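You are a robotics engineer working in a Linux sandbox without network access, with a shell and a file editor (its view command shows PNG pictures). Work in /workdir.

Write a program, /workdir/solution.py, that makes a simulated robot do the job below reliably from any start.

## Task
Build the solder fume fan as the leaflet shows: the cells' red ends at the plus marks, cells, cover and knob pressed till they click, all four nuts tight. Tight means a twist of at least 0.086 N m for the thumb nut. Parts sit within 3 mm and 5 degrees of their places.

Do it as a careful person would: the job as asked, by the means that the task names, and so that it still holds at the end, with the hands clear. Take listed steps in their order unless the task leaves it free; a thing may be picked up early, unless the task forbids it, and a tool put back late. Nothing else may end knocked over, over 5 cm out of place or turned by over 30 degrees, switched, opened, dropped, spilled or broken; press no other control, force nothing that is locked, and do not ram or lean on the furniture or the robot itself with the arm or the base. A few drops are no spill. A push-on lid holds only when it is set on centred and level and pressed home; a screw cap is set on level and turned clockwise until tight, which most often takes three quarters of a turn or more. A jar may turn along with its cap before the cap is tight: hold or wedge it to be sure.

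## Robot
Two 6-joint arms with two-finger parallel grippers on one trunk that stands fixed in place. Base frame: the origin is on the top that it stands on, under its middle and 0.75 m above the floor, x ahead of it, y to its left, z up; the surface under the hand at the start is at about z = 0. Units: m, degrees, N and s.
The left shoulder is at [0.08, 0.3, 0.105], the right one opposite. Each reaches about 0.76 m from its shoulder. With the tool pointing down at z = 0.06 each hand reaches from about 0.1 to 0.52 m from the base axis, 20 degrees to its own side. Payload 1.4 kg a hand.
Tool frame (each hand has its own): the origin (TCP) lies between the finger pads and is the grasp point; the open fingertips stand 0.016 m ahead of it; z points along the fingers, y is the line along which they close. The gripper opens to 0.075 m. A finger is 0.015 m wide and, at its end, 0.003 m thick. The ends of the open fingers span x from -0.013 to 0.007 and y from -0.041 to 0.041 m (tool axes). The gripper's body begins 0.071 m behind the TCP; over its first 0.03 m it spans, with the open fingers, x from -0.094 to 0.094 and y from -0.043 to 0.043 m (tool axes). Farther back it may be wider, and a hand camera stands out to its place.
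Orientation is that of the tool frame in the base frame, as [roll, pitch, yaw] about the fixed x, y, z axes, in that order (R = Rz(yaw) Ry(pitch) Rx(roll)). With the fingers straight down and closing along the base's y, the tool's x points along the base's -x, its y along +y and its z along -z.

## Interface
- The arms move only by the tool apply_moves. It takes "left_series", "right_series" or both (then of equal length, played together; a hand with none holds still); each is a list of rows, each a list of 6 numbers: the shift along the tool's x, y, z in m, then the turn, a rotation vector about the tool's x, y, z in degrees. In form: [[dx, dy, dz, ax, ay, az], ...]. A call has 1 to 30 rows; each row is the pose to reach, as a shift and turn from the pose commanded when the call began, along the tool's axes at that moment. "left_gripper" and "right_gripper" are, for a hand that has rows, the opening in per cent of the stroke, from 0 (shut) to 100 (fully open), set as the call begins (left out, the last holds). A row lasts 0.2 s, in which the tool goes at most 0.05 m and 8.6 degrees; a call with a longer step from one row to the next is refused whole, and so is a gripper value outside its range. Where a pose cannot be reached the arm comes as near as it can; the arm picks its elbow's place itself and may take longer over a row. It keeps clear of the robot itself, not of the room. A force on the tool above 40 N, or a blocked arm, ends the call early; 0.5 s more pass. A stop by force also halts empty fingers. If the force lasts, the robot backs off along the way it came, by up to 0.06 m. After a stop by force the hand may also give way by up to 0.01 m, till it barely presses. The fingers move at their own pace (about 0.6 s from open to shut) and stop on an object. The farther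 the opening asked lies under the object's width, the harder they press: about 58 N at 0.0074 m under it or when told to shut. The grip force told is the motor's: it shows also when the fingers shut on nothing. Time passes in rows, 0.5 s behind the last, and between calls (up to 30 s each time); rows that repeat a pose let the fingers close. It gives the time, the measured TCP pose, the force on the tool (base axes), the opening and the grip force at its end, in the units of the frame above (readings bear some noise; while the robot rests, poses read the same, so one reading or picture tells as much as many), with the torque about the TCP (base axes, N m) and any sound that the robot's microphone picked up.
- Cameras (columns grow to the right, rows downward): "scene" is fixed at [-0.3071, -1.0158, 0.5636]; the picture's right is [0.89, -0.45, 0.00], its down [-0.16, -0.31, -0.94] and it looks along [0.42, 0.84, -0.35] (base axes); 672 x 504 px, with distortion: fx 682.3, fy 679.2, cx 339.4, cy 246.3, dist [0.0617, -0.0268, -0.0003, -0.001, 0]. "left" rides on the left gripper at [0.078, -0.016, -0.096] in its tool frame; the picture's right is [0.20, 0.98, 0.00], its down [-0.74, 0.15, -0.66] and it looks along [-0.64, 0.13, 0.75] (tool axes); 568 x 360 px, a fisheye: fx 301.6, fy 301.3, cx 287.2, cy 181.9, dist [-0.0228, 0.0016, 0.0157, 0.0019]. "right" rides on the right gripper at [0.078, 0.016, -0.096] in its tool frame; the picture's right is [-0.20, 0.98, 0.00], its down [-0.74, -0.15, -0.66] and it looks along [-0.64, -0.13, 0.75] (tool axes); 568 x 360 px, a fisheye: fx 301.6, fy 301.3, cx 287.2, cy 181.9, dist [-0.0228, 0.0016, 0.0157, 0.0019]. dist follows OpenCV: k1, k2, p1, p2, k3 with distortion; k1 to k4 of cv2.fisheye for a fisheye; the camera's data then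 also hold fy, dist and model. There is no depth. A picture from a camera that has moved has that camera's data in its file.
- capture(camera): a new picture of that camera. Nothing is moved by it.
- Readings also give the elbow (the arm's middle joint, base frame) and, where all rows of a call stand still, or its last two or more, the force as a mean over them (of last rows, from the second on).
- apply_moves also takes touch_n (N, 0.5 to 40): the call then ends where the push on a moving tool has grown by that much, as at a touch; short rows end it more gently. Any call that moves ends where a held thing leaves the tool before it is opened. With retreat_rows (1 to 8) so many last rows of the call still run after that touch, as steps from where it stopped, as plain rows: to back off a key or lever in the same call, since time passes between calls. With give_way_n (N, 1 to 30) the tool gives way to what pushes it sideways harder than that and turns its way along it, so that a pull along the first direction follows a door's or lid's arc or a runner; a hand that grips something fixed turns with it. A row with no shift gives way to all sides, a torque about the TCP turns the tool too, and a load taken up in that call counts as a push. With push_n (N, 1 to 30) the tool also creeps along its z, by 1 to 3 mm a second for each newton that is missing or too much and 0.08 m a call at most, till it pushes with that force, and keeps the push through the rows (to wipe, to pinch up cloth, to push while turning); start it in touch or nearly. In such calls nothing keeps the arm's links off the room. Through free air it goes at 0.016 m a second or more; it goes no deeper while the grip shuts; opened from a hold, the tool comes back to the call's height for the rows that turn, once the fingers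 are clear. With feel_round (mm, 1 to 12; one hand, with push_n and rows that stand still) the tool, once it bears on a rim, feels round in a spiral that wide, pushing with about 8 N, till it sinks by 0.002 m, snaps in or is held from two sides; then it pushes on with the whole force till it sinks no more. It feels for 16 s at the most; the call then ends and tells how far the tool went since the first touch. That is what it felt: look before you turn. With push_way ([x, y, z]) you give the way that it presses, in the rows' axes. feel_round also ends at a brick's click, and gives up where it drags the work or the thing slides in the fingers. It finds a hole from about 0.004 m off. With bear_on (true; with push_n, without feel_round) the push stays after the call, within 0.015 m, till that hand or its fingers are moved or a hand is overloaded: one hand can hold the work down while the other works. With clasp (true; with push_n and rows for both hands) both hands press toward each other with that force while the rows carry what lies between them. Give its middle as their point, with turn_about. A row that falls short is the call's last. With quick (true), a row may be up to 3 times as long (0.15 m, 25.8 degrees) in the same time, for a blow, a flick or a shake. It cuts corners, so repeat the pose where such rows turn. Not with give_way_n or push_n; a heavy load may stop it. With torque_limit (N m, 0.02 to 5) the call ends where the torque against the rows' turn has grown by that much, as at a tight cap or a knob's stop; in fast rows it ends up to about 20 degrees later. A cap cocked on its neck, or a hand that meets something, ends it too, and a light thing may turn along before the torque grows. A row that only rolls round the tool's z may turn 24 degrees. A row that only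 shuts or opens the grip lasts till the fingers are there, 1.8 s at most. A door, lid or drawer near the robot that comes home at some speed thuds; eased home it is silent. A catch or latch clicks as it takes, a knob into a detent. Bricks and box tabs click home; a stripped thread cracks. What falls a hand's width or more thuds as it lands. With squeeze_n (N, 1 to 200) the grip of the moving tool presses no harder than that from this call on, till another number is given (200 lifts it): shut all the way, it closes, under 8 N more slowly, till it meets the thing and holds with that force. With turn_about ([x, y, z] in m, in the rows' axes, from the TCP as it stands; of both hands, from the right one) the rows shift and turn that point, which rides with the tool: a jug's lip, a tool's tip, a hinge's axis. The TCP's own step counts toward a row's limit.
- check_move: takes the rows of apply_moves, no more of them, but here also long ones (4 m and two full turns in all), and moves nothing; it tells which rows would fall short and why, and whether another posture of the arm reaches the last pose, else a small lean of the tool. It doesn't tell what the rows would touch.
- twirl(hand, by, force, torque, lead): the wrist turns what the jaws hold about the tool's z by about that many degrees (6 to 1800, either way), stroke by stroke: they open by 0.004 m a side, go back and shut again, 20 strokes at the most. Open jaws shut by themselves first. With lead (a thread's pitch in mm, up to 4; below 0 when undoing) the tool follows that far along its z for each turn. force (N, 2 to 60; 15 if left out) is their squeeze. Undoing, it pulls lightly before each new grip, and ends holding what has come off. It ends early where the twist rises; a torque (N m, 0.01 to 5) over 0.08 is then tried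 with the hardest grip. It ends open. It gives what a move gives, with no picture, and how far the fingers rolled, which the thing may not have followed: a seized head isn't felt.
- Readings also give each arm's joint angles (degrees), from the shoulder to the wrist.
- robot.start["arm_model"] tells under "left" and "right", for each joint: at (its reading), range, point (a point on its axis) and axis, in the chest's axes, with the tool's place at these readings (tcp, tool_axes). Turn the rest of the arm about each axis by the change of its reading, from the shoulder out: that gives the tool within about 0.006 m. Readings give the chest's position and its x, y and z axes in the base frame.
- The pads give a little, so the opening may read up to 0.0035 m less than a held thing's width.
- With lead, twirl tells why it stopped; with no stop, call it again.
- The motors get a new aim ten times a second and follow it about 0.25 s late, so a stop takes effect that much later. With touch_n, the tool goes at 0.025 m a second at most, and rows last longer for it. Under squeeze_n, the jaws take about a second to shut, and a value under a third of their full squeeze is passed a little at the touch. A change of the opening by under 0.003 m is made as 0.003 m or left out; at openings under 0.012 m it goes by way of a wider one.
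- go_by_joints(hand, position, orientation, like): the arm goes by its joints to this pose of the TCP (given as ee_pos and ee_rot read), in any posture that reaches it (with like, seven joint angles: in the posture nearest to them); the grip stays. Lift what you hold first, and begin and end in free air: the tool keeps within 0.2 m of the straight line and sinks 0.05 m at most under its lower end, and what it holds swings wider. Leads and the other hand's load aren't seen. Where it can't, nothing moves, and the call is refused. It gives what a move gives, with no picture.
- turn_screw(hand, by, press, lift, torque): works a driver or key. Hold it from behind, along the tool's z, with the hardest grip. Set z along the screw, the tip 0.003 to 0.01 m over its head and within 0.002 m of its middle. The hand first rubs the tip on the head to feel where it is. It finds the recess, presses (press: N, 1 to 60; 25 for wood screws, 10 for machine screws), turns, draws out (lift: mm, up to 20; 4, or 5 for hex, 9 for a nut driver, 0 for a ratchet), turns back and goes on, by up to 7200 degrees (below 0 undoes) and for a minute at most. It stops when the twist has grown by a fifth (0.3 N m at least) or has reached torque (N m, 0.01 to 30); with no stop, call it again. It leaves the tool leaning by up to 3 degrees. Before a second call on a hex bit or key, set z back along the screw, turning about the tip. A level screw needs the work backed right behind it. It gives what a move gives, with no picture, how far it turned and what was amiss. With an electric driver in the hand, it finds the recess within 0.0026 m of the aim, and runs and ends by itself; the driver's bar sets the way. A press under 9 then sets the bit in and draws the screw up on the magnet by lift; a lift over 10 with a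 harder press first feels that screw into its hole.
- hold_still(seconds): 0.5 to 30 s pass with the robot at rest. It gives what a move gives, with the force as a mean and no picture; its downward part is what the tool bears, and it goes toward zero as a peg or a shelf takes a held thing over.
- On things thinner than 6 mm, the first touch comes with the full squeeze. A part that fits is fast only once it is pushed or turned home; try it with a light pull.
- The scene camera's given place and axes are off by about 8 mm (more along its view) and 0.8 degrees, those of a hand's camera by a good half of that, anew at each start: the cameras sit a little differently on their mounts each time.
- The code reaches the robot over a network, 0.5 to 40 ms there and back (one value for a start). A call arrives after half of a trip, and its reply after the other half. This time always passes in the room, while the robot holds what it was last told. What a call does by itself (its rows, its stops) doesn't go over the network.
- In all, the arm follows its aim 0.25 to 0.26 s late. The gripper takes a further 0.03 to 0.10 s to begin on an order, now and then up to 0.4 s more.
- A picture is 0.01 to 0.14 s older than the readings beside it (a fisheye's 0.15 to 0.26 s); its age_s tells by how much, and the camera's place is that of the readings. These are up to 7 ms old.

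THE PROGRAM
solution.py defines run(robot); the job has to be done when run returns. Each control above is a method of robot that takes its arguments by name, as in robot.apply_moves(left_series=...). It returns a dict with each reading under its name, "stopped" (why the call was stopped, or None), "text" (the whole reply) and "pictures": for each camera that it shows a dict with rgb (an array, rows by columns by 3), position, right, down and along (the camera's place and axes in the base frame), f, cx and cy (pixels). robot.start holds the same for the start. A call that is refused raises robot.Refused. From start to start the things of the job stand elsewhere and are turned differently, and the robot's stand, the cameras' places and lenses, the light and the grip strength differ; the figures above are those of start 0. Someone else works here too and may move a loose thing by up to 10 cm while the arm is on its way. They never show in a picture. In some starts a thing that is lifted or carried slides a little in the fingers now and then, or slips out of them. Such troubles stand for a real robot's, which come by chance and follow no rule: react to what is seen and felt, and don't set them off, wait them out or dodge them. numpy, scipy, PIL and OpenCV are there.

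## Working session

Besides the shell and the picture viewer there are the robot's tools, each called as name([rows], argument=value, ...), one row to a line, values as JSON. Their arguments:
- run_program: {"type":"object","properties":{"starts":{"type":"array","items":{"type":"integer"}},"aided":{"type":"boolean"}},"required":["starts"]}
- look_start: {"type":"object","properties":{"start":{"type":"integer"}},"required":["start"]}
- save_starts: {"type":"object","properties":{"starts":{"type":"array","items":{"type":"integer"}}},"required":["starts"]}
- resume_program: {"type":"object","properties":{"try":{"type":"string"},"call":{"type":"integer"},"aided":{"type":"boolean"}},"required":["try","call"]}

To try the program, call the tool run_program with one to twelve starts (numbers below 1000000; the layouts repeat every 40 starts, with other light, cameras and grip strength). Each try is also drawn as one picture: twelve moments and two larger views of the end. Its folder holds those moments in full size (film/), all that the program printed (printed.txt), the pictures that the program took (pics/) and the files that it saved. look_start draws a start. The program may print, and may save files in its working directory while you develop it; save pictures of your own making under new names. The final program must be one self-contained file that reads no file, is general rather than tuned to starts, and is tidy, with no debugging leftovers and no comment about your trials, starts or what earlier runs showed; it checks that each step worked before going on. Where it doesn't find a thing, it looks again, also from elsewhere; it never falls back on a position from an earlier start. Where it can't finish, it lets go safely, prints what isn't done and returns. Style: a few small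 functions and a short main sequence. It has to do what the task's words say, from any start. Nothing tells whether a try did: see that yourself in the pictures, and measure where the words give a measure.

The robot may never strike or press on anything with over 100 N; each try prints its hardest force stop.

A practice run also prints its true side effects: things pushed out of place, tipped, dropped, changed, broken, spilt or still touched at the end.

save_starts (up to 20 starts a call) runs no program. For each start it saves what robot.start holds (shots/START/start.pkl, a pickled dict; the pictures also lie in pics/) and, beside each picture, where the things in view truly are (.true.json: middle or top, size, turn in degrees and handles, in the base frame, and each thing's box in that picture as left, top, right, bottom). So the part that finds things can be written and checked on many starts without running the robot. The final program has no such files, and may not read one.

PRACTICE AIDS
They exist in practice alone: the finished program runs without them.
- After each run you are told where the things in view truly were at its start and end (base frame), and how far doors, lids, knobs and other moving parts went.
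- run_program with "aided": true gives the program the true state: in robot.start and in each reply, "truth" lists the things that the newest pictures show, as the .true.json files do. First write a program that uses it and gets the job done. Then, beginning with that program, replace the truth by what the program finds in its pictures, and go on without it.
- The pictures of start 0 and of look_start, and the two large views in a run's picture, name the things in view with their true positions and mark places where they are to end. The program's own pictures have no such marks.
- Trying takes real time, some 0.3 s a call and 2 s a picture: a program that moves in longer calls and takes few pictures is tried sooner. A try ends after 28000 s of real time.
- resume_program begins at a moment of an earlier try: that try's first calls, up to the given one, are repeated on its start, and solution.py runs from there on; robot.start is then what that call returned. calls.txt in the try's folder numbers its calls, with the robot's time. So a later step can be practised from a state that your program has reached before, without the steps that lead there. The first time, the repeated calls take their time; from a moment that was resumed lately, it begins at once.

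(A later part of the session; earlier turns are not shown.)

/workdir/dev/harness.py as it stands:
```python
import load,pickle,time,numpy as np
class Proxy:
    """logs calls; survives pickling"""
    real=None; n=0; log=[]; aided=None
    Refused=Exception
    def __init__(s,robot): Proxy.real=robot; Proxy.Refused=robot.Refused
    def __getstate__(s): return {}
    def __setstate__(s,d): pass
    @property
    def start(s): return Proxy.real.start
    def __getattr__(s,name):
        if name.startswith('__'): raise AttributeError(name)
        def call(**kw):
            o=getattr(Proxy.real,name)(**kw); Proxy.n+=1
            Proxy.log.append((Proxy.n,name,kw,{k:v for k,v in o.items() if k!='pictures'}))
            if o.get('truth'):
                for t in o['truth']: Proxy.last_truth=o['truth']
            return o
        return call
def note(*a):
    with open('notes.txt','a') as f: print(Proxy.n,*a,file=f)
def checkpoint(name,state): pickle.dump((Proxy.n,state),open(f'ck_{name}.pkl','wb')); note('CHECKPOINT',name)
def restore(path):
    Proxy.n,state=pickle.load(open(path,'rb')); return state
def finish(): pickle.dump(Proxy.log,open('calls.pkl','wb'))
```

```bash
cd /workdir/dev && cat xp.py; cat ../tmp/q6.py | head -30; ls ../runs/032_start23/ | tr '\n' ' '; grep -n "^56[5-9]\|^ *56[5-9]" ../runs/032_start23/calls.txt | cut -c1-150; python - <<'E'
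import load,harness,pickle
print(pickle.load(open('/workdir/runs/032_start23/ck_15.pkl','rb'))[0])
E
```

```text
from load import *
from harness import *
import load
def f(v,k=1e3): return np.array2string(np.asarray(v)*k,precision=1,separator=' ')
def tw(t): return f(t[:3])+f(np.degrees(t[3:]),1)
def state(arm,tag):
    r=arm.reply;s=arm.side
    note(tag,'t%.0f'%r['t'],'tcp',f(arm.tool.T[:3,3]),'aim-read',tw(twist_between(arm.tool.T,arm.tool.pose_at(arm.aim))),'F',f(r[s+'_ft_force'],1),'Tq',np.round(r[s+'_torque'],2),'gap %.1f'%(r[s+'_finger_gap']*1e3),'gf',r[s+'_grasp_force'],
         {k:v for k,v in r.items() if not k.startswith(('left_','right_','chest')) and k not in('t','text','pictures','truth') and v is not None})
def snap(b,tag):
    v=b.view;e,o,J=edge_terms(v,[v.tool]+b.known(),[v.tool]+b.known())
    cv2.imwrite(f's_{Proxy.n:03d}_{tag}.jpg',show(v,e.pixels,sc=2))
def look(b,arm,tag,*things):
    before=[inverse(arm.tool.T)@t.T for t in things]
    good=b.look(arm,least=.42);snap(b,tag)
    note(tag,'look','fing %.2f'%b.view.scores[arm.tool][0],*[(t.kind,t in good,np.round(b.view.scores.get(t,(0,0)),2).tolist(),'moved',tw(twist_between(B,inverse(arm.tool.T)@t.T))) for t,B in zip(things,before)])
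    return good
def pick(b,arm,thing,G):
    gap=open_gap(thing.kind);top=max(s.points[:,2].max() for s in SOLIDS[thing.kind])-GRIPS[thing.kind][1]*MM
    for other in b.arms:
        if other is not arm and np.linalg.norm(other.tool.T[:2,3]-(.27,.37*other.sign))>.05: b.park(other)
    arm.travel(arm.eased(raised(thing.T@G,top+.03)),gap=gap)
    b.belief.loosen(thing.block,lying(1.5,1))
    if thing not in look(b,arm,'pick1',thing): raise Setback('not seen')
    arm.glide(raised(thing.T@G,top+.004));look(b,arm,'pick2',thing)
    arm.settle(thing.T@G,within=1*MM,tries=3,shift=.01);state(arm,'down');look(b,arm,'pick3',thing)
    note('miss',tw(twist_between(thing.T@G,arm.tool.T)))
    arm.grip({'spacer':.0105,'filter':.036}.get(thing.kind,0),rows=4,squeeze_n=200);state(arm,'shut',arm.reply[arm.side+'_grasp_force'])
    hold(b,arm,thing)
    arm.glide(arm.eased(raised(arm.tool.T,.03)));state(arm,'lifted');look(b,arm,'held',thing)
    note('in hand',tw(twist_between(inverse(G),thing.local)))
def hold(b,arm,thing):
    H=inverse(arm.tool.T)@thing.T
    if SYMMETRY[thing.kind]:
        k=np.abs(H[1,:3]).argmax();a=H[:3,k]*np.sign(H[1,k])
        H[:3,:3]=Rotation.align_vectors([(0,1,0)],[a])[0].as_matrix()@H[:3,:3]
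    H[1,3]=0
    thing.put(arm.tool,H,spread(.7,.25,.6,.4,1,.4))
def seat_pose(b,arm,thing,seat,rise):
    sy=SYMMETRY[thing.kind] or 15
    seats=[seat@flat_pose((0,0,0),a) for a in range(0,360,sy)]
    c,k=Planner(b,thing).best(arm,[b.base.T@s@inverse(thing.local) for s in seats],(GRIPS[thing.kind][0]+4)*MM,rise)
    note('seat cost',c);return seats[k]
def off(b,thing,seat): return twist_between(seat,inverse(b.base.T)@thing.T)
def hover(b,arm,thing,seat,rise):
    goal=lambda h: raised(b.base.T@seat@inverse(thing.local),h)
    arm.travel(arm.eased(goal(rise+.015)))
    b.belief.loosen(b.base.block,lying(1,.5));b.belief.loosen(thing.block,spread(.5,.05,.5,.1,1,.1))
    look(b,arm,'hov1',thing,b.base)
    arm.settle(goal(rise),tries=2);look(b,arm,'hov2',thing,b.base)
    if np.linalg.norm(off(b,thing,seat)[:2])>.5*MM: arm.settle(goal(rise),within=.5*MM)
    note('over seat',tw(off(b,thing,seat)));return goal
def push(arm,force,rows=8,**kw):
    arm.send([arm.aim]*rows,push_n=force,push_way=[float(x) for x in -arm.tool.T[2,:3]],**kw)
def get(b,kind): return [t for t in b.things if t.kind==kind and t.known and not t.parent]
def plan(b,kind,seat,rise):
    o=[(*Planner(b,t).carry(kind,t.T,b.base.T@seat,rise),t) for t in get(b,kind)]
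    c,arm,G,t=min(o,key=lambda x:x[0]);note('plan',kind,c,arm.side,'lean',180-tilt_of(G));return arm,G,t
def let_go(b,arm,thing,seat,gap=None):
    T=inverse(b.base.T)@thing.T
    arm.grip(gap or open_gap(thing.kind),rows=4);state(arm,'open')
    thing.put(b.base,seat,spread(.7,.7,2,1,1,1))
    arm.glide(arm.eased(raised(arm.tool.T,.04)));look(b,arm,'placed',thing,b.base);note('placed off',tw(off(b,thing,seat)))
def S(x,y,z): return pose(np.array((x,y,z))*MM)
def state(arm,tag,*more):
    r=arm.reply;s=arm.side
    note(tag,'t%.0f'%r['t'],'lag',f((arm.tool.pose_at(arm.aim)-arm.tool.T)[:3,3]),'F',f(r[s+'_ft_force'],1),'Tz',r[s+'_torque'][2],'gap %.1f'%(r[s+'_finger_gap']*1e3),*more,
         {k:v for k,v in r.items() if not k.startswith(('left','right','chest','stopped ')) and k not in('t','text','pictures','truth') and v is not None} or '')
def look(b,arm,tag,*things):
    before=[inverse(arm.tool.T)@t.T for t in things]
    good=b.look(arm,least=.42);snap(b,tag)
    note(tag,*['%s%s %.2f/%d %s'%(t.kind,'' if t in good else '(NOT SEEN)',*b.view.scores.get(t,(0,0)),tw(twist_between(B,inverse(arm.tool.T)@t.T))) for t,B in zip(things,before)])
    return good

JOB=[('cell',S(*(HOLDER+BAYS[0]),27),.012),('cell',S(*(HOLDER+BAYS[1]),27),.012),('knob',S(*SHAFT,18),.0096),('cover',S(*HOLDER,16),.020)]+[('spacer',S(*(STACK+h),16),.057) for h in HOLES]+[('fan',S(*STACK,25),.048),('frame',S(*STACK,50),.023),('filter',S(*STACK,52),.010),('guard',S(*STACK,62),.011)]+[('nut',S(*(STACK+h),67),.006) for h in HOLES]
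def through(arm,*poses,shift=.004,rest=2):
    path=[];start=arm.tool.pose_at(arm.aim)
    for T in poses: path+=arm.line(start,T,shift);start=T
    return arm.send(path+path[-1:]*rest)
def insert(b,arm,t,seat,rise):
    o=lambda: tw(off(b,t,seat));trim=np.zeros(6)
    goal=lambda h: nudged(raised(b.base.T@seat@inverse(t.local),h),trim)
    arm.travel(arm.eased(goal(rise+.02)))
    b.belief.loosen(b.base.block,lying(1,.5));b.belief.loosen(t.block,spread(.5,.05,.5,.1,1,.1))
    assert b.base in look(b,arm,'hov1',t,b.base)
    for k in range(8):
        through(arm,goal(rise+.008),goal(rise+.001));look(b,arm,'hov2',t,b.base)
        miss=twist_between(arm.tool.T,b.base.T@seat@inverse(t.local))*(1,1,0,0,0,1);note('hover',o())
        if np.linalg.norm(miss*(1,1,1,1,1,.035 if SYMMETRY[t.kind] else 0))<.7*MM or t.kind in('cell','cover'):
            trim+=.5*miss
            if t.kind=='nut': return goal
            through(arm,goal(rise-.007));state(arm,'peck',o())
            if off(b,t,seat)[2]<rise-.0025: break
        else: trim+=.6*miss
    else: raise Setback('no hole')
    low=.006 if t.kind=='filter' else -.004
    for h in np.linspace(rise-.007,low,int(rise/.02)+2)[1:]:
        through(arm,goal(h),shift=.006);state(arm,'slide',o())
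    if t.kind in('cell','cover','knob'):
        for d in range(10,60,6):
            through(arm,goal(-d*MM));state(arm,'press%d'%d,o())
            if arm.reply.get('heard'): break
    through(arm,goal(off(b,t,seat)[2]-.002),shift=.008);state(arm,'eased',o())
    look(b,arm,'in',t,b.base);note(o())
    return goal
def let_go(b,arm,thing,seat,gap=None):
    arm.grip(gap or open_gap(thing.kind),rows=4);state(arm,'open')
    thing.put(b.base,seat,spread(.7,.7,2,1,1,1))
    arm.glide(raised(arm.tool.T,max(.02,.095-arm.tool.T[2,3]) if thing.kind!='cell' else .04));look(b,arm,'placed',thing,b.base);note('placed off',tw(off(b,thing,seat)))
def steps(b,first,last):
    for k in range(first,last):
        kind,seat,rise=JOB[k];note('=====',k,kind)
        arm,G,t=plan(b,kind,seat,rise+.004);pick(b,arm,t,G);seat=seat_pose(b,arm,t,seat,rise+.004)
        b.view=None;checkpoint(f'h{k}',(b,arm,t,seat))
        insert(b,arm,t,seat,rise)
        if kind=='nut': b.view=None;checkpoint(f'n{k}',(b,arm,t,seat));return
        let_go(b,arm,t,seat);b.view=None;checkpoint(f'd{k}',b)
def over_nut(b,t,seat,heading,dz=0):
    c=(b.base.T@seat)[:3,3];return pointing_down((c[0],c[1],t.T[2,3]+(16+4.5)*MM+dz),heading)
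def heading_of(T): return yaw_of(T)+180
def sweep(b,arm,t,seat):
    c=(b.base.T@seat)[:3,3];out=np.degrees(np.arctan2(*(c-arm.pillar[:3,3])[1::-1]))
    ok=[h for h in out+np.arange(-130,131,5) if joint_room(arm.tool.angles_for(over_nut(b,t,seat,h)))>3]
    return max(ok),min(ok)
def arc(b,arm,t,seat,h0,h1,dz,step=7.5,rest=2,**kw):
    path=[arm.tool.angles_for(over_nut(b,t,seat,h0+(h1-h0)*s,dz)) for s in eased_steps(abs(h1-h0)/step)]
    return arm.send(path+path[-1:]*rest,**kw)
import sys;sys.path.insert(0,'/workdir/dev')
from load import *
import harness
R='/workdir/runs/029_start10';L=pickle.load(open(R+'/calls.pkl','rb'))
n,b,steps=pickle.load(open(R+'/ck_14.pkl','rb'));arm=b.arms[0]
print('foot',arm.tool.foot.T[:3,3]*1e3,'right',b.arms[1].tool.foot.T[:3,3]*1e3,'trunk',b.trunk.T[:3,3]*1e3,'base',b.base.T[:3,3]*1e3)
for n in (416,418,616,618,622,624,626,628,630,633,642,644,655,657,659,661,663,665,667):
    l=L[n-1]
    if l[1]!='apply_moves': continue
    o=l[3];T=read_pose(o,'left');q=arm_angles(inverse(arm.pillar)@T);E=arm.tool.pose_at(q);g=o['left_finger_gap']
    tips=act(E,np.array([(0,s*(g/2+3*MM),.015) for s in(1,-1)]));tip=tips[tips[:,1].argmax()]
    print(n,'read',(T[:3,3]*1e3).round(),'est',(E[:3,3]*1e3).round(),'tip',(tip*1e3).round(),q.round(),o['left_ft_force'],o['left_torque'],'room %.0f'%(pillar_room(arm,E,round(g,3))*1e3),(o['stopped'] or '')[25:60])
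calls.pkl calls.txt ck_0.pkl ck_1.pkl ck_10.pkl ck_11.pkl ck_12.pkl ck_13.pkl ck_14.pkl ck_15.pkl ck_2.pkl ck_3.pkl ck_4.pkl ck_5.pkl ck_6.pkl ck_7.pkl ck_8.pkl ck_9.pkl film film.png notes.txt pics printed.txt solution.py src.txt start.pkl 565:565 1064.6 s apply_moves
566:566 1066.1 s apply_moves
567:567 1067.6 s apply_moves
568:568 1072.0 s apply_moves
569:569 1076.3 s apply_moves
567
```

```bash
cd /workdir; wc -l src/*; cat src/g_bench.py
```

```text
  152 src/a_geom.py
  146 src/b_shapes.py
  130 src/c_view.py
  213 src/d_belief.py
  132 src/e_arm.py
   88 src/f_find.py
  265 src/g_bench.py
  137 src/h_plan.py
  395 src/i_job.py
 1658 total
# ---------------------------------------------------------------- the bench

KIT = {'cover': 1, 'fan': 1, 'frame': 1, 'guard': 1, 'cell': 2, 'filter': 1, 'nut': 4, 'knob': 1, 'spacer': 4}
LEVELS = {'guard': (13, 0), 'cell': (14, 9)}  # heights of a part's origin on the tray and on the table
LOOKOUTS = [  # x, y toward the arm's side, z, heading toward the other side, lean
    (.30, .30, .14, 0, 0), (.34, .16, .14, 20, 5), (.28, .04, .135, 10, 10), (.17, .15, .15, -15, 0),
    (.18, .20, .16, 75, 0), (.14, .12, .14, 120, 0), (.30, .10, .135, 130, 0), (.29, .32, .15, 105, 0)]
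FULLY_OPEN, FAINT = 0.075, 0.42
MAP_CELL = 3 * MM


def lookouts(arm, swivel=0.0):
    return [arm.eased(pointing_down((x, arm.sign * y, z), arm.sign * (swivel - heading), lean))
            for x, y, z, heading, lean in LOOKOUTS]


class Bench:
    """The arms, the parts and what is known of them."""

    def __init__(self, robot):
        self.belief = Belief()
        self.arms = [Arm(robot, side, self.belief) for side in ('left', 'right')]
        self.base, self.trunk, self.sighting = Thing(self.belief, 'base'), Thing(self.belief, 'trunk'), Frame(self.belief)
        self.things = [self.base, self.trunk] + [Thing(self.belief, kind) for kind, count in KIT.items() for _ in range(count)]
        self.first_doubts = np.diag(self.belief.P).copy()
        self.view, self.searches, self.blocked = None, 0, []
        self.clutter, self.seen = np.zeros((2, *field_grid(MAP_CELL, 0).shape[:2]))
        self.far = FIELD[1, 0]  # the leaflets lean back from somewhere beyond this x

    def known(self):
        return [thing for thing in self.things if thing.known and (not isinstance(thing.parent, Thing) or thing.parent.known)]

    def held(self, arm):
        return next((thing for thing in self.known() if thing.parent is arm.tool), None)

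    def aloft(self, arm, T, gap):
        """The pose at travelling height from which a hand goes down to T."""
        return arm.eased(Obstacles([self.trunk]).way_up(arm, T, gap)[1](T, max(TRAVEL_HEIGHT - T[2, 3], 0)))

    def routes(self, arm, T, gap):
        """Ways over to T at travelling height, those first that keep clear of the robot's own body."""
        trunk, tight = Obstacles([self.trunk]), []
        ends = self.aloft(arm, arm.tool.T, gap), self.aloft(arm, T, gap)
        for least_x, least_y in ((-1, -1), (0.14, -1), (-1, 0.16), (0.2, -1), (0.25, -1)):
            out = [pose((max(E[0, 3], least_x), arm.sign * max(arm.sign * E[1, 3], least_y), E[2, 3]), E[:3, :3]) for E in ends]
            route = np.clip([arm.tool.angles_for(E) for E in (*out, ends[1])], LOWEST + 1, HIGHEST - 1)
            if not np.isnan(route).any():
                room = np.array([trunk.clearances(arm, arm.tool.pose_at(q), gap).min() for q in joint_path([arm.aim, *route])])
                if room.min() > 0.012:
                    yield route
                else:
                    tight.append((np.exp(-room / (3 * MM)).max() + 0.01 * len(tight), route))
        yield from (route for _, route in sorted(tight, key=lambda option: option[0]))

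    def travel(self, arm, T, gap=None):
        """Rises, swings over and comes down to T. The fingers move only once the hand is up."""
        widest = round(max(arm.tool.gap, gap or 0), 2)
        with contextlib.suppress(OutOfReach):
            if (above := self.aloft(arm, arm.tool.T, widest))[2, 3] > arm.tool.T[2, 3] + 5 * MM:
                arm.glide(above, rest=0)
        for route in itertools.islice(self.routes(arm, T, widest), 3):
            with contextlib.suppress(OutOfReach):
                arm.swing([*route, arm.tool.angles_for(T)], gap=gap)
                return arm.settle()
        raise OutOfReach('no way leads to a pose')

    def park(self, arm):
        if not arm.parked:
            self.travel(arm, pointing_down((0.27, 0.37 * arm.sign, 0.16), 15 * arm.sign))
            arm.parked = True

    def bring(self, arm, T, gap=None):
        """Takes a hand to T, or as near as it gets, with the other arm out of the way."""
        self.park(self.arms[arm is self.arms[0]])
        self.travel(arm, arm.eased(T), gap)

    def observe(self, view, wanted, **options):
        return observe(self.belief, view, self.known(), wanted, **options)

    def look(self, arm):
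        """Takes a picture and learns from all that shows in it."""
        self.view = arm.view()
        self.observe(self.view, self.known(), least=FAINT)
        self.map_clutter(self.view)

    def map_clutter(self, view):
        """Adds a picture to the map of how little each place looks like bare table, known things apart."""
        grid, eye = field_grid(MAP_CELL, 0), view.T[:3, 3]
        shades, weight = view.shades_at(grid)
        shown, covered = weight > 0.05, np.zeros(weight.shape, np.uint8)
        rays = (grid[shown] - eye) / np.linalg.norm(grid[shown] - eye, axis=1, keepdims=True)
        covered[shown] = cast([piece for thing in self.known() for piece in thing.pieces() if not piece[0].painted], eye, rays)[1] >= 0
        weight = weight * shown * (1 - cv2.dilate(covered, np.ones((3, 3))))
        self.seen += weight
        self.clutter += weight * (1 - likeness(shades, 'table') - self.clutter) / (self.seen + 0.03)

    def sight(self, arm, doubts):
        """Looks at things that may have strayed by the given variances, or by more. Gives those that don't show."""
        for thing, variances in doubts.items():
            thing.loosen(variances)
        self.look(arm)
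        scores = {thing: self.showing(thing) for thing in doubts}
        for thing, widening in itertools.product(doubts, (10, 60)):
            if scores[thing] < 0.6:
                before = self.belief.saved()
                thing.loosen(doubts[thing] * widening)
                self.observe(self.view, self.family(thing), least=FAINT)
                if self.showing(thing) > max(scores[thing] + 0.12, 0.5):
                    scores[thing] = self.showing(thing)
                else:
                    self.belief.x, self.belief.P = before
        return [thing for thing in doubts if scores[thing] <= FAINT]

    def family(self, thing):
        return [other for other in self.known() if thing in (other, other.parent)]

    def showing(self, thing):
        """The share of a thing's edges, or of a large part on it, that the last picture showed."""
        return max(share for other, (share, size) in self.view.scores.items()
                   if other is thing or size > 40 and getattr(other, 'parent', None) is thing)

    def fit_mount(self, views):
        """Finds how the camera sits on the hand from the fingers, which stay sharp in the mean picture."""
        mean = copy.copy(views[0])
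        mean.rgb = np.mean([view.rgb for view in views], axis=0)
        for widest in (40, 25, 12):
            fit_view(self.belief, mean, [], [], widest)
        for view in views:
            self.observe(view, [], widest=4)

    def fit_base(self, views):
        """Finds the base in the pictures of an arm whose errors are not yet known."""
        belief, base, was_known = self.belief, self.base, self.base.known
        sightings = sorted([(*candidates('base', [view], 1, 0)[0], view) for view in views], key=lambda s: -s[0])
        for _, T, view in sightings:
            before = belief.saved()
            if not was_known:
                base.put(None, T, lying(50, 30))
            now = view.tool.q, view.tool.play, view.tool.gap
            view.tool.arrive(*view.readings)
            self.sighting.put(view.tool.camera, inverse(view.T) @ T, np.zeros(6))
            J, miss = base.jacobian() - self.sighting.jacobian(), twist_between(base.T, self.sighting.T)
            step, belief.P = belief.weigh(J, 1 / spread(5, 5, 1e3, 1e3, 1e3, 4), miss)
            belief.x += step
            found = self.observe(view, [base], least=0.7)
            view.tool.arrive(*now)
            if found and view.scores[base][1] > 100:
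                return [self.observe(other, [base], least=0.65) for _, _, other in sightings]
            belief.x, belief.P, base.known = *before, was_known
        raise Setback('the base was not found')

    def adopt(self, thing, T, views, parent=None, shift=2.5, least=0.55):
        """Checks a place where a thing may lie against the pictures that show it best."""
        before = *self.belief.saved(), thing.parent, thing.anchor
        thing.put(parent, T, lying(shift, 5, 1.5 if thing.kind in LEVELS else 0.15))
        weights = np.array([view.shades_at(thing.T[None, None, :3, 3])[1].item() for view in views])
        best = [views[k] for k in np.argsort(-weights)[:3] if weights[k] > max(0.25 * weights.max(), 0.05)]
        agreeing = [view for view in best if thing in self.observe(view, self.family(thing), least=least)]
        if 2 * len(agreeing) > len(best) and not thing.mistaken(agreeing[0]):
            return True
        self.belief.x, self.belief.P, thing.parent, thing.anchor, thing.known = *before, False
        return False

    def vacant(self, T):
        """Whether a part can lie at this place: short of the leaflets, not behind a pillar and not inside another thing."""
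        x, y = (T - self.trunk.T)[:2, 3]
        return T[0, 3] < self.far + 0.04 and (x > 0.095 or abs(y) < 0.2) and all(
            solid.distance(act(inverse(place), T[None, :3, 3] + 2 * MM * UP)).min() > 3 * MM
            for thing in self.known() for solid, place in thing.pieces())

    def leads(self, thing, views):
        """The free places in these pictures that look most like a thing. The base is told by its cover once that is on."""
        if thing is self.base:
            mark = next((other for other in self.things if other.kind == 'cover' and other.parent is thing), thing)
            offset = inverse(mark.T) @ thing.T
            return [T @ flat_pose((0, 0, 0), yaw) @ offset for _, T in candidates(mark.kind, views, 3, -offset[2, 3] / MM) for yaw in (0, 180)
                    if T[0, 3] < self.far]
        found = [c for level in LEVELS.get(thing.kind, (0,)) for c in candidates(thing.kind, views, 24, level)]
        return [T for score, T in sorted(found, key=lambda c: -c[0]) if score > 0.2 and self.vacant(T)][:6]

    def seek(self, thing, views):
        """Looks in these pictures for a thing whose place is not known."""
        if thing is self.trunk:
            guesses = sorted(itertools.product(np.arange(-2, 3) * 0.012, repeat=2), key=np.linalg.norm)
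            return any(self.adopt(thing, pose((*guess, 0)), views, shift=6, least=0.7) for guess in guesses)
        return any(self.adopt(thing, T, views) for T in self.leads(thing, views))

    def take_stock(self, views):
        """Calibrates both arms and finds the parts, from pictures of the whole table."""
        for arm in self.arms:
            own = [view for view in views if view.tool is arm.tool]
            self.fit_mount(own)
            self.fit_base(own)
        for _ in range(2):
            for thing in self.things:
                if not thing.known:
                    self.seek(thing, views)
            for view in views:
                self.observe(view, self.known())
            self.belief.P = np.diag(self.first_doubts)
            for thing in self.known():
                thing.put(None, flat_pose(thing.T[:3, 3] * (1, 1, thing.kind in LEVELS), yaw_of(thing.T)),
                          lying(10, 5 * (thing is not self.trunk), 1.5 if thing.kind in LEVELS else 0.15))
            for view in views:
                self.observe(view, self.known(), widest=4)
        if not self.trunk.known:
            self.trunk.put(None, pose(), np.zeros(6))
        self.far = max(act(T, solid.points)[:, 0].max() for thing in self.known() for solid, T in thing.pieces())
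        for view in views:
            self.map_clutter(view)

    def footprints(self, things):
        """A map of where these things stand."""
        covered = np.zeros(field_grid(MAP_CELL, 0).shape[:2], np.uint8)
        for solid, T in [piece for thing in things for piece in thing.pieces()]:
            outline = cv2.convexHull(np.round((act(T, solid.points)[:, :2] - FIELD[0]) / MAP_CELL).astype(np.int32)[:, ::-1].copy())
            cv2.fillConvexPoly(covered, outline, 1)
        return covered > 0

    def survey(self):
        """Pictures of the whole table."""
        views = []
        for arm in self.arms:
            for T in lookouts(arm, 8 * self.searches):
                self.travel(arm, T)
                views.append(arm.view())
            self.park(arm)
        self.searches += 1
        return views

    def inspect(self, thing, parent, anchor, heading):
        """Looks steeply down on a place, toward that heading if an arm can. Tells whether the thing is there or near by."""
        planner, place = Planner(self, thing), (parent.T @ anchor if parent else anchor)[:2, 3]
        stations = [(arm, backed(pointing_down((*place, 0), heading + swivel, lean) @ pose((0.03, 0, 0)), 0.125), abs(swivel) / 120 + lean / 15)
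                    for arm in self.arms for swivel in range(-180, 180, 30) for lean in (0, 15, 30)]
        arm, T, _ = min(stations, key=lambda s: planner.cost(s[0], s[1], FULLY_OPEN, 0) + s[2])
        self.look_from(arm, T)
        guesses = [(parent, anchor)] + [(None, T) for T in self.leads(thing, [self.view]) if np.linalg.norm(T[:2, 3] - place) < 0.11]
        return any(self.adopt(thing, T, [self.view], parent, 3 + 3 * (thing is self.base), 0.6) for parent, T in guesses)

    def look_from(self, arm, T):
        self.bring(arm, T, None if self.held(arm) else FULLY_OPEN)
        self.look(arm)

    def find(self, thing):
        """Looks for a thing where it was thought to be, then from ever farther around, and closely at all that looks like it."""
        thing.known, self.searches = False, self.searches + 1
        last, checked = thing.T[:3, 3], []
        stations = [(arm, T) for arm in self.arms for T in lookouts(arm, 12 * np.sin(self.searches))]
        stations.sort(key=lambda s: np.linalg.norm(s[1][:2, 3] - 0.08 * s[1][:2, 0] - last[:2]) + 0.1 * s[0].parked)
        with contextlib.suppress(OutOfReach):
            if last.any() and self.inspect(thing, thing.parent, thing.local, 70 * self.searches):
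                return
        for arm, station in stations:
            with contextlib.suppress(OutOfReach):
                self.look_from(arm, station)
                eye = self.view.T[:3, 3]
                for T in self.leads(thing, [self.view])[:2]:
                    if all(np.linalg.norm(T[:3, 3] - other) > 0.025 for other in checked):
                        checked.append(T[:3, 3])
                        if self.inspect(thing, None, T, np.degrees(np.arctan2(*(T[:3, 3] - eye)[1::-1]))):
                            return
        raise Fruitless(f'the {thing.kind} was not found')
```

```bash
cd /workdir; cat src/h_plan.py
```

```text
# ---------------------------------------------------------------- choosing grips

GRIPS = {  # width, height of the fingertips over the part's origin, step between headings, opening to each side
    'cell': (18, -4, 180, 4), 'cover': (58, 11, 180, 6), 'knob': (16.5, 4, 15, 4), 'spacer': (12.8, 2, 15, 3.5),
    'fan': (60, 12, 90, 6), 'frame': (60, 3.5, 90, 6), 'filter': (39, 5, 90, 5), 'guard': (60, 0, 90, 6),
    'nut': (16.9, 3.5, 15, 4)}
LEANS = (0, 10, 20, 30, -10, -20, -30)
BODY = [block(98, 88, -101, -62, 'finger', (-44, 0)), block(58, 58, -190, -101, 'finger', (-44, 0)),
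        block(80, 44, -124, -90, 'finger', (22, 0))]
CAMERA_BOX = block(44, 44, -145, -88, 'finger', (86, 0), 10)


def open_gap(kind):
    return (GRIPS[kind][0] + 2 * GRIPS[kind][3]) * MM


def grip_pose(kind, heading, lean):
    """A tool pose in a part's frame."""
    return pointing_down((0, 0, (GRIPS[kind][1] + 0.08 * abs(lean)) * MM), heading, lean) @ pose(-FINGER_TIP * MM * UP)


def symmetric_turns(kind):
    return [flat_pose((0, 0, 0), yaw) for yaw in range(0, 360, SYMMETRY[kind] or GRIPS[kind][2])]


@functools.cache
def hand_points(arm, gap):
    """Points on the edges of a hand, in the tool frame, and its pieces."""
    pieces = hand_pieces(np.eye(4), gap)[:-1] + [(solid, np.eye(4)) for solid in BODY] + [(CAMERA_BOX, pose((0, -0.018 * arm.sign, 0)))]
    return np.concatenate([act(T, solid.points[::1 if solid.centre[2] > -0.01 else 4]) for solid, T in pieces]), pieces


def pillar_room(arm, T, gap):
    """How far a hand stays, by its readings, outside the envelope that the controller keeps round a pillar, its foot and the upper arm."""
    joints, _, read = arm_chain(arm.tool.angles_for(T))
    points, lens = hand_points(arm, gap)[0], act(read, np.array([0.09, -0.02 * arm.sign, -0.136]))
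    x, y, z = act(arm.pillar @ read, points[points[:, 0] < 0.01]).T
    x, y = x - 0.06, abs(y) - 0.3
    pillar = np.linalg.norm([x, y, z - np.clip(z, 0.038, 0.108)], axis=0).min() - 0.061
    foot = np.linalg.norm(np.maximum([abs(x) - 0.036, abs(y) - 0.1, z - 0.052], 0), axis=0).min() - 0.009
    upper_arm = np.linalg.norm(np.linspace(joints[1], joints[2], 20) - lens, axis=1).min() - 0.063
    return np.nan_to_num(np.min([pillar, foot, upper_arm, np.linalg.norm(np.maximum(lens, (-1, -1, 0))) - 0.087]), nan=1)


class Obstacles:
    """Things that the hand has to keep clear of, as far as they rise over a floor."""

    def __init__(self, things, floor=0.0):
        pieces = [(solid, thing.T, 4 * MM * (thing.kind == 'trunk')) for thing in things
                  for solid in SOLIDS[thing.kind] + KEEP_OUT * (thing.kind == 'trunk')]
        self.pieces = [(solid, inverse(T), act(T, solid.points[::1 + len(solid.points) // 150]), act(T, solid.centre), margin)
                       for solid, T, margin in pieces if not solid.painted and act(T, solid.points)[:, 2].max() > floor]

    def clearances(self, arm, T, gap):
        """The distances from a hand to the pillars and to the pieces near it."""
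        points, own = hand_points(arm, gap)
        points, back = act(T, points), inverse(T)

        def from_hand(places):
            return np.min([solid.distance(act(back, places) - place[:3, 3]) for solid, place in own], 0)

        away = from_hand(np.array([piece[3] for piece in self.pieces]))
        return np.array([min(solid.distance(act(into, points)).min(), from_hand(theirs).min()) - margin
                         for (solid, into, theirs, _, margin), far in zip(self.pieces, away) if far < solid.radius + 0.015]
                        + [pillar_room(arm, T, gap) + 2 * MM])

    def way_up(self, arm, T, gap):
        """The room on a hand's way up from T, and that way: straight, or back along the fingers where that is less tight."""
        def room(way):
            try:
                heights = np.linspace(0, max(TRAVEL_HEIGHT - T[2, 3], 0), 4)[1:]
                return min(self.clearances(arm, arm.eased(way(T, z)), gap).min() for z in heights)
            except OutOfReach:
                return -0.02

        straight = room(raised) if T[0, 3] < 0.22 else 1
        return (straight, raised) if straight > 8 * MM or straight >= (back := room(backed)) else (back, backed)


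class Planner:
    """Rates hand poses by the room that the joints and the things around leave them."""

    def __init__(self, bench, moved, floor=0.0):
        self.bench, self.kind = bench, moved.kind
        self.obstacles = Obstacles([thing for thing in bench.known() if thing is not moved], floor)
        self.trunk = Obstacles([bench.trunk])
        self.screens = [piece for thing in bench.known() if thing.parent is bench.base and thing is not moved for piece in thing.pieces()[:1]]

    def hidden(self, arm, T):
        """The share of the space between the fingertips that the fitted parts hide from the hand's camera."""
        eye, marks = (T @ arm.tool.camera.local)[:3, 3], act(T, np.array([(0, -6, 9), (0, 6, 9), (-6, 0, 9), (6, 0, 9)]) * MM)
        far = np.linalg.norm(marks - eye, axis=1)
        return (cast(self.screens, eye, (marks - eye) / far[:, None])[0] < far).mean()

    def cluttered(self, arm, T, points):
        """How much of a hand's low parts, and of its camera's line of sight, lies over things that are not known."""
        points = np.r_[points, np.linspace(act(T, FINGER_TIP * MM * UP), (T @ arm.tool.camera.local)[:3, 3], 120)]
        cells = np.clip((points[:, :2] - FIELD[0]) / MAP_CELL + 0.5, 0, np.subtract(self.bench.clutter.shape, 1)).astype(int)
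        lowness = np.exp(-points[:, 2] / 0.02) * (self.kind not in LEVELS)
        return lowness @ self.bench.clutter[tuple(cells.T)] ** 2 / (lowness.sum() + 5)

    def cost(self, arm, T, gap, rise):
        """What speaks against a hand pose that is reached from above."""
        angles = [arm.tool.angles_for(E) for E in (T, raised(T, rise))]
        room = min(map(arm.tool.room, angles))
        if room < 1.5:
            return np.inf
        points = act(T, hand_points(arm, gap)[0])
        to_leaflet = (self.bench.far + 0.55 * points[:, 2] - points[:, 0]).min()
        clearances = np.r_[self.obstacles.clearances(arm, T, gap), self.trunk.way_up(arm, T, gap)[0] + 3 * MM]
        return (4 / room + (angles[0][5] / 120) ** 2 + np.exp((angles[0][2] - 143) / 4) + np.exp(-to_leaflet / 0.02)
                + 6 * np.exp(-clearances / (2.5 * MM)).sum() + 3 * self.hidden(arm, T) + 12 * self.cluttered(arm, T, points)
                + sum(4 * np.exp(-rows_apart(T, B, 0.005) ** 2 / 8) for B in self.bench.blocked))

    def ratings(self, place, gap, rise):
        """For each arm and each kind of grip on a part at this place: the least cost, and that grip."""
        rated = {}
        for arm, lean, heading in itertools.product(self.bench.arms, LEANS, range(0, 360, GRIPS[self.kind][2])):
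            G, key = grip_pose(self.kind, heading, lean), (arm, lean, heading % (SYMMETRY[self.kind] or 1))
            cost = self.cost(arm, place @ G, gap, rise) + (lean / 21) ** 2
            if key not in rated or cost < rated[key][0]:
                rated[key] = cost, G
        return rated

    def spots(self, thing, count=3):
        """Places on the table with room for a part."""
        bench, grid = self.bench, field_grid(MAP_CELL, LEVELS.get(thing.kind, (0,))[-1] * MM)
        taken = (bench.clutter > 0.45) | bench.footprints([other for other in bench.known() if other is not thing])
        room = cv2.distanceTransform(1 - taken.astype(np.uint8), cv2.DIST_L2, 3) * MAP_CELL
        score = np.minimum(room - max(solid.radius for solid in SOLIDS[thing.kind]), 0.025)
        score -= 0.12 * np.hypot(grid[..., 0] - 0.26, 0.6 * grid[..., 1])
        for _ in range(count):
            spot = grid[np.unravel_index(score.argmax(), score.shape)]
            score[np.linalg.norm(grid - spot, axis=-1) < 0.07] = -1
            yield spot
```

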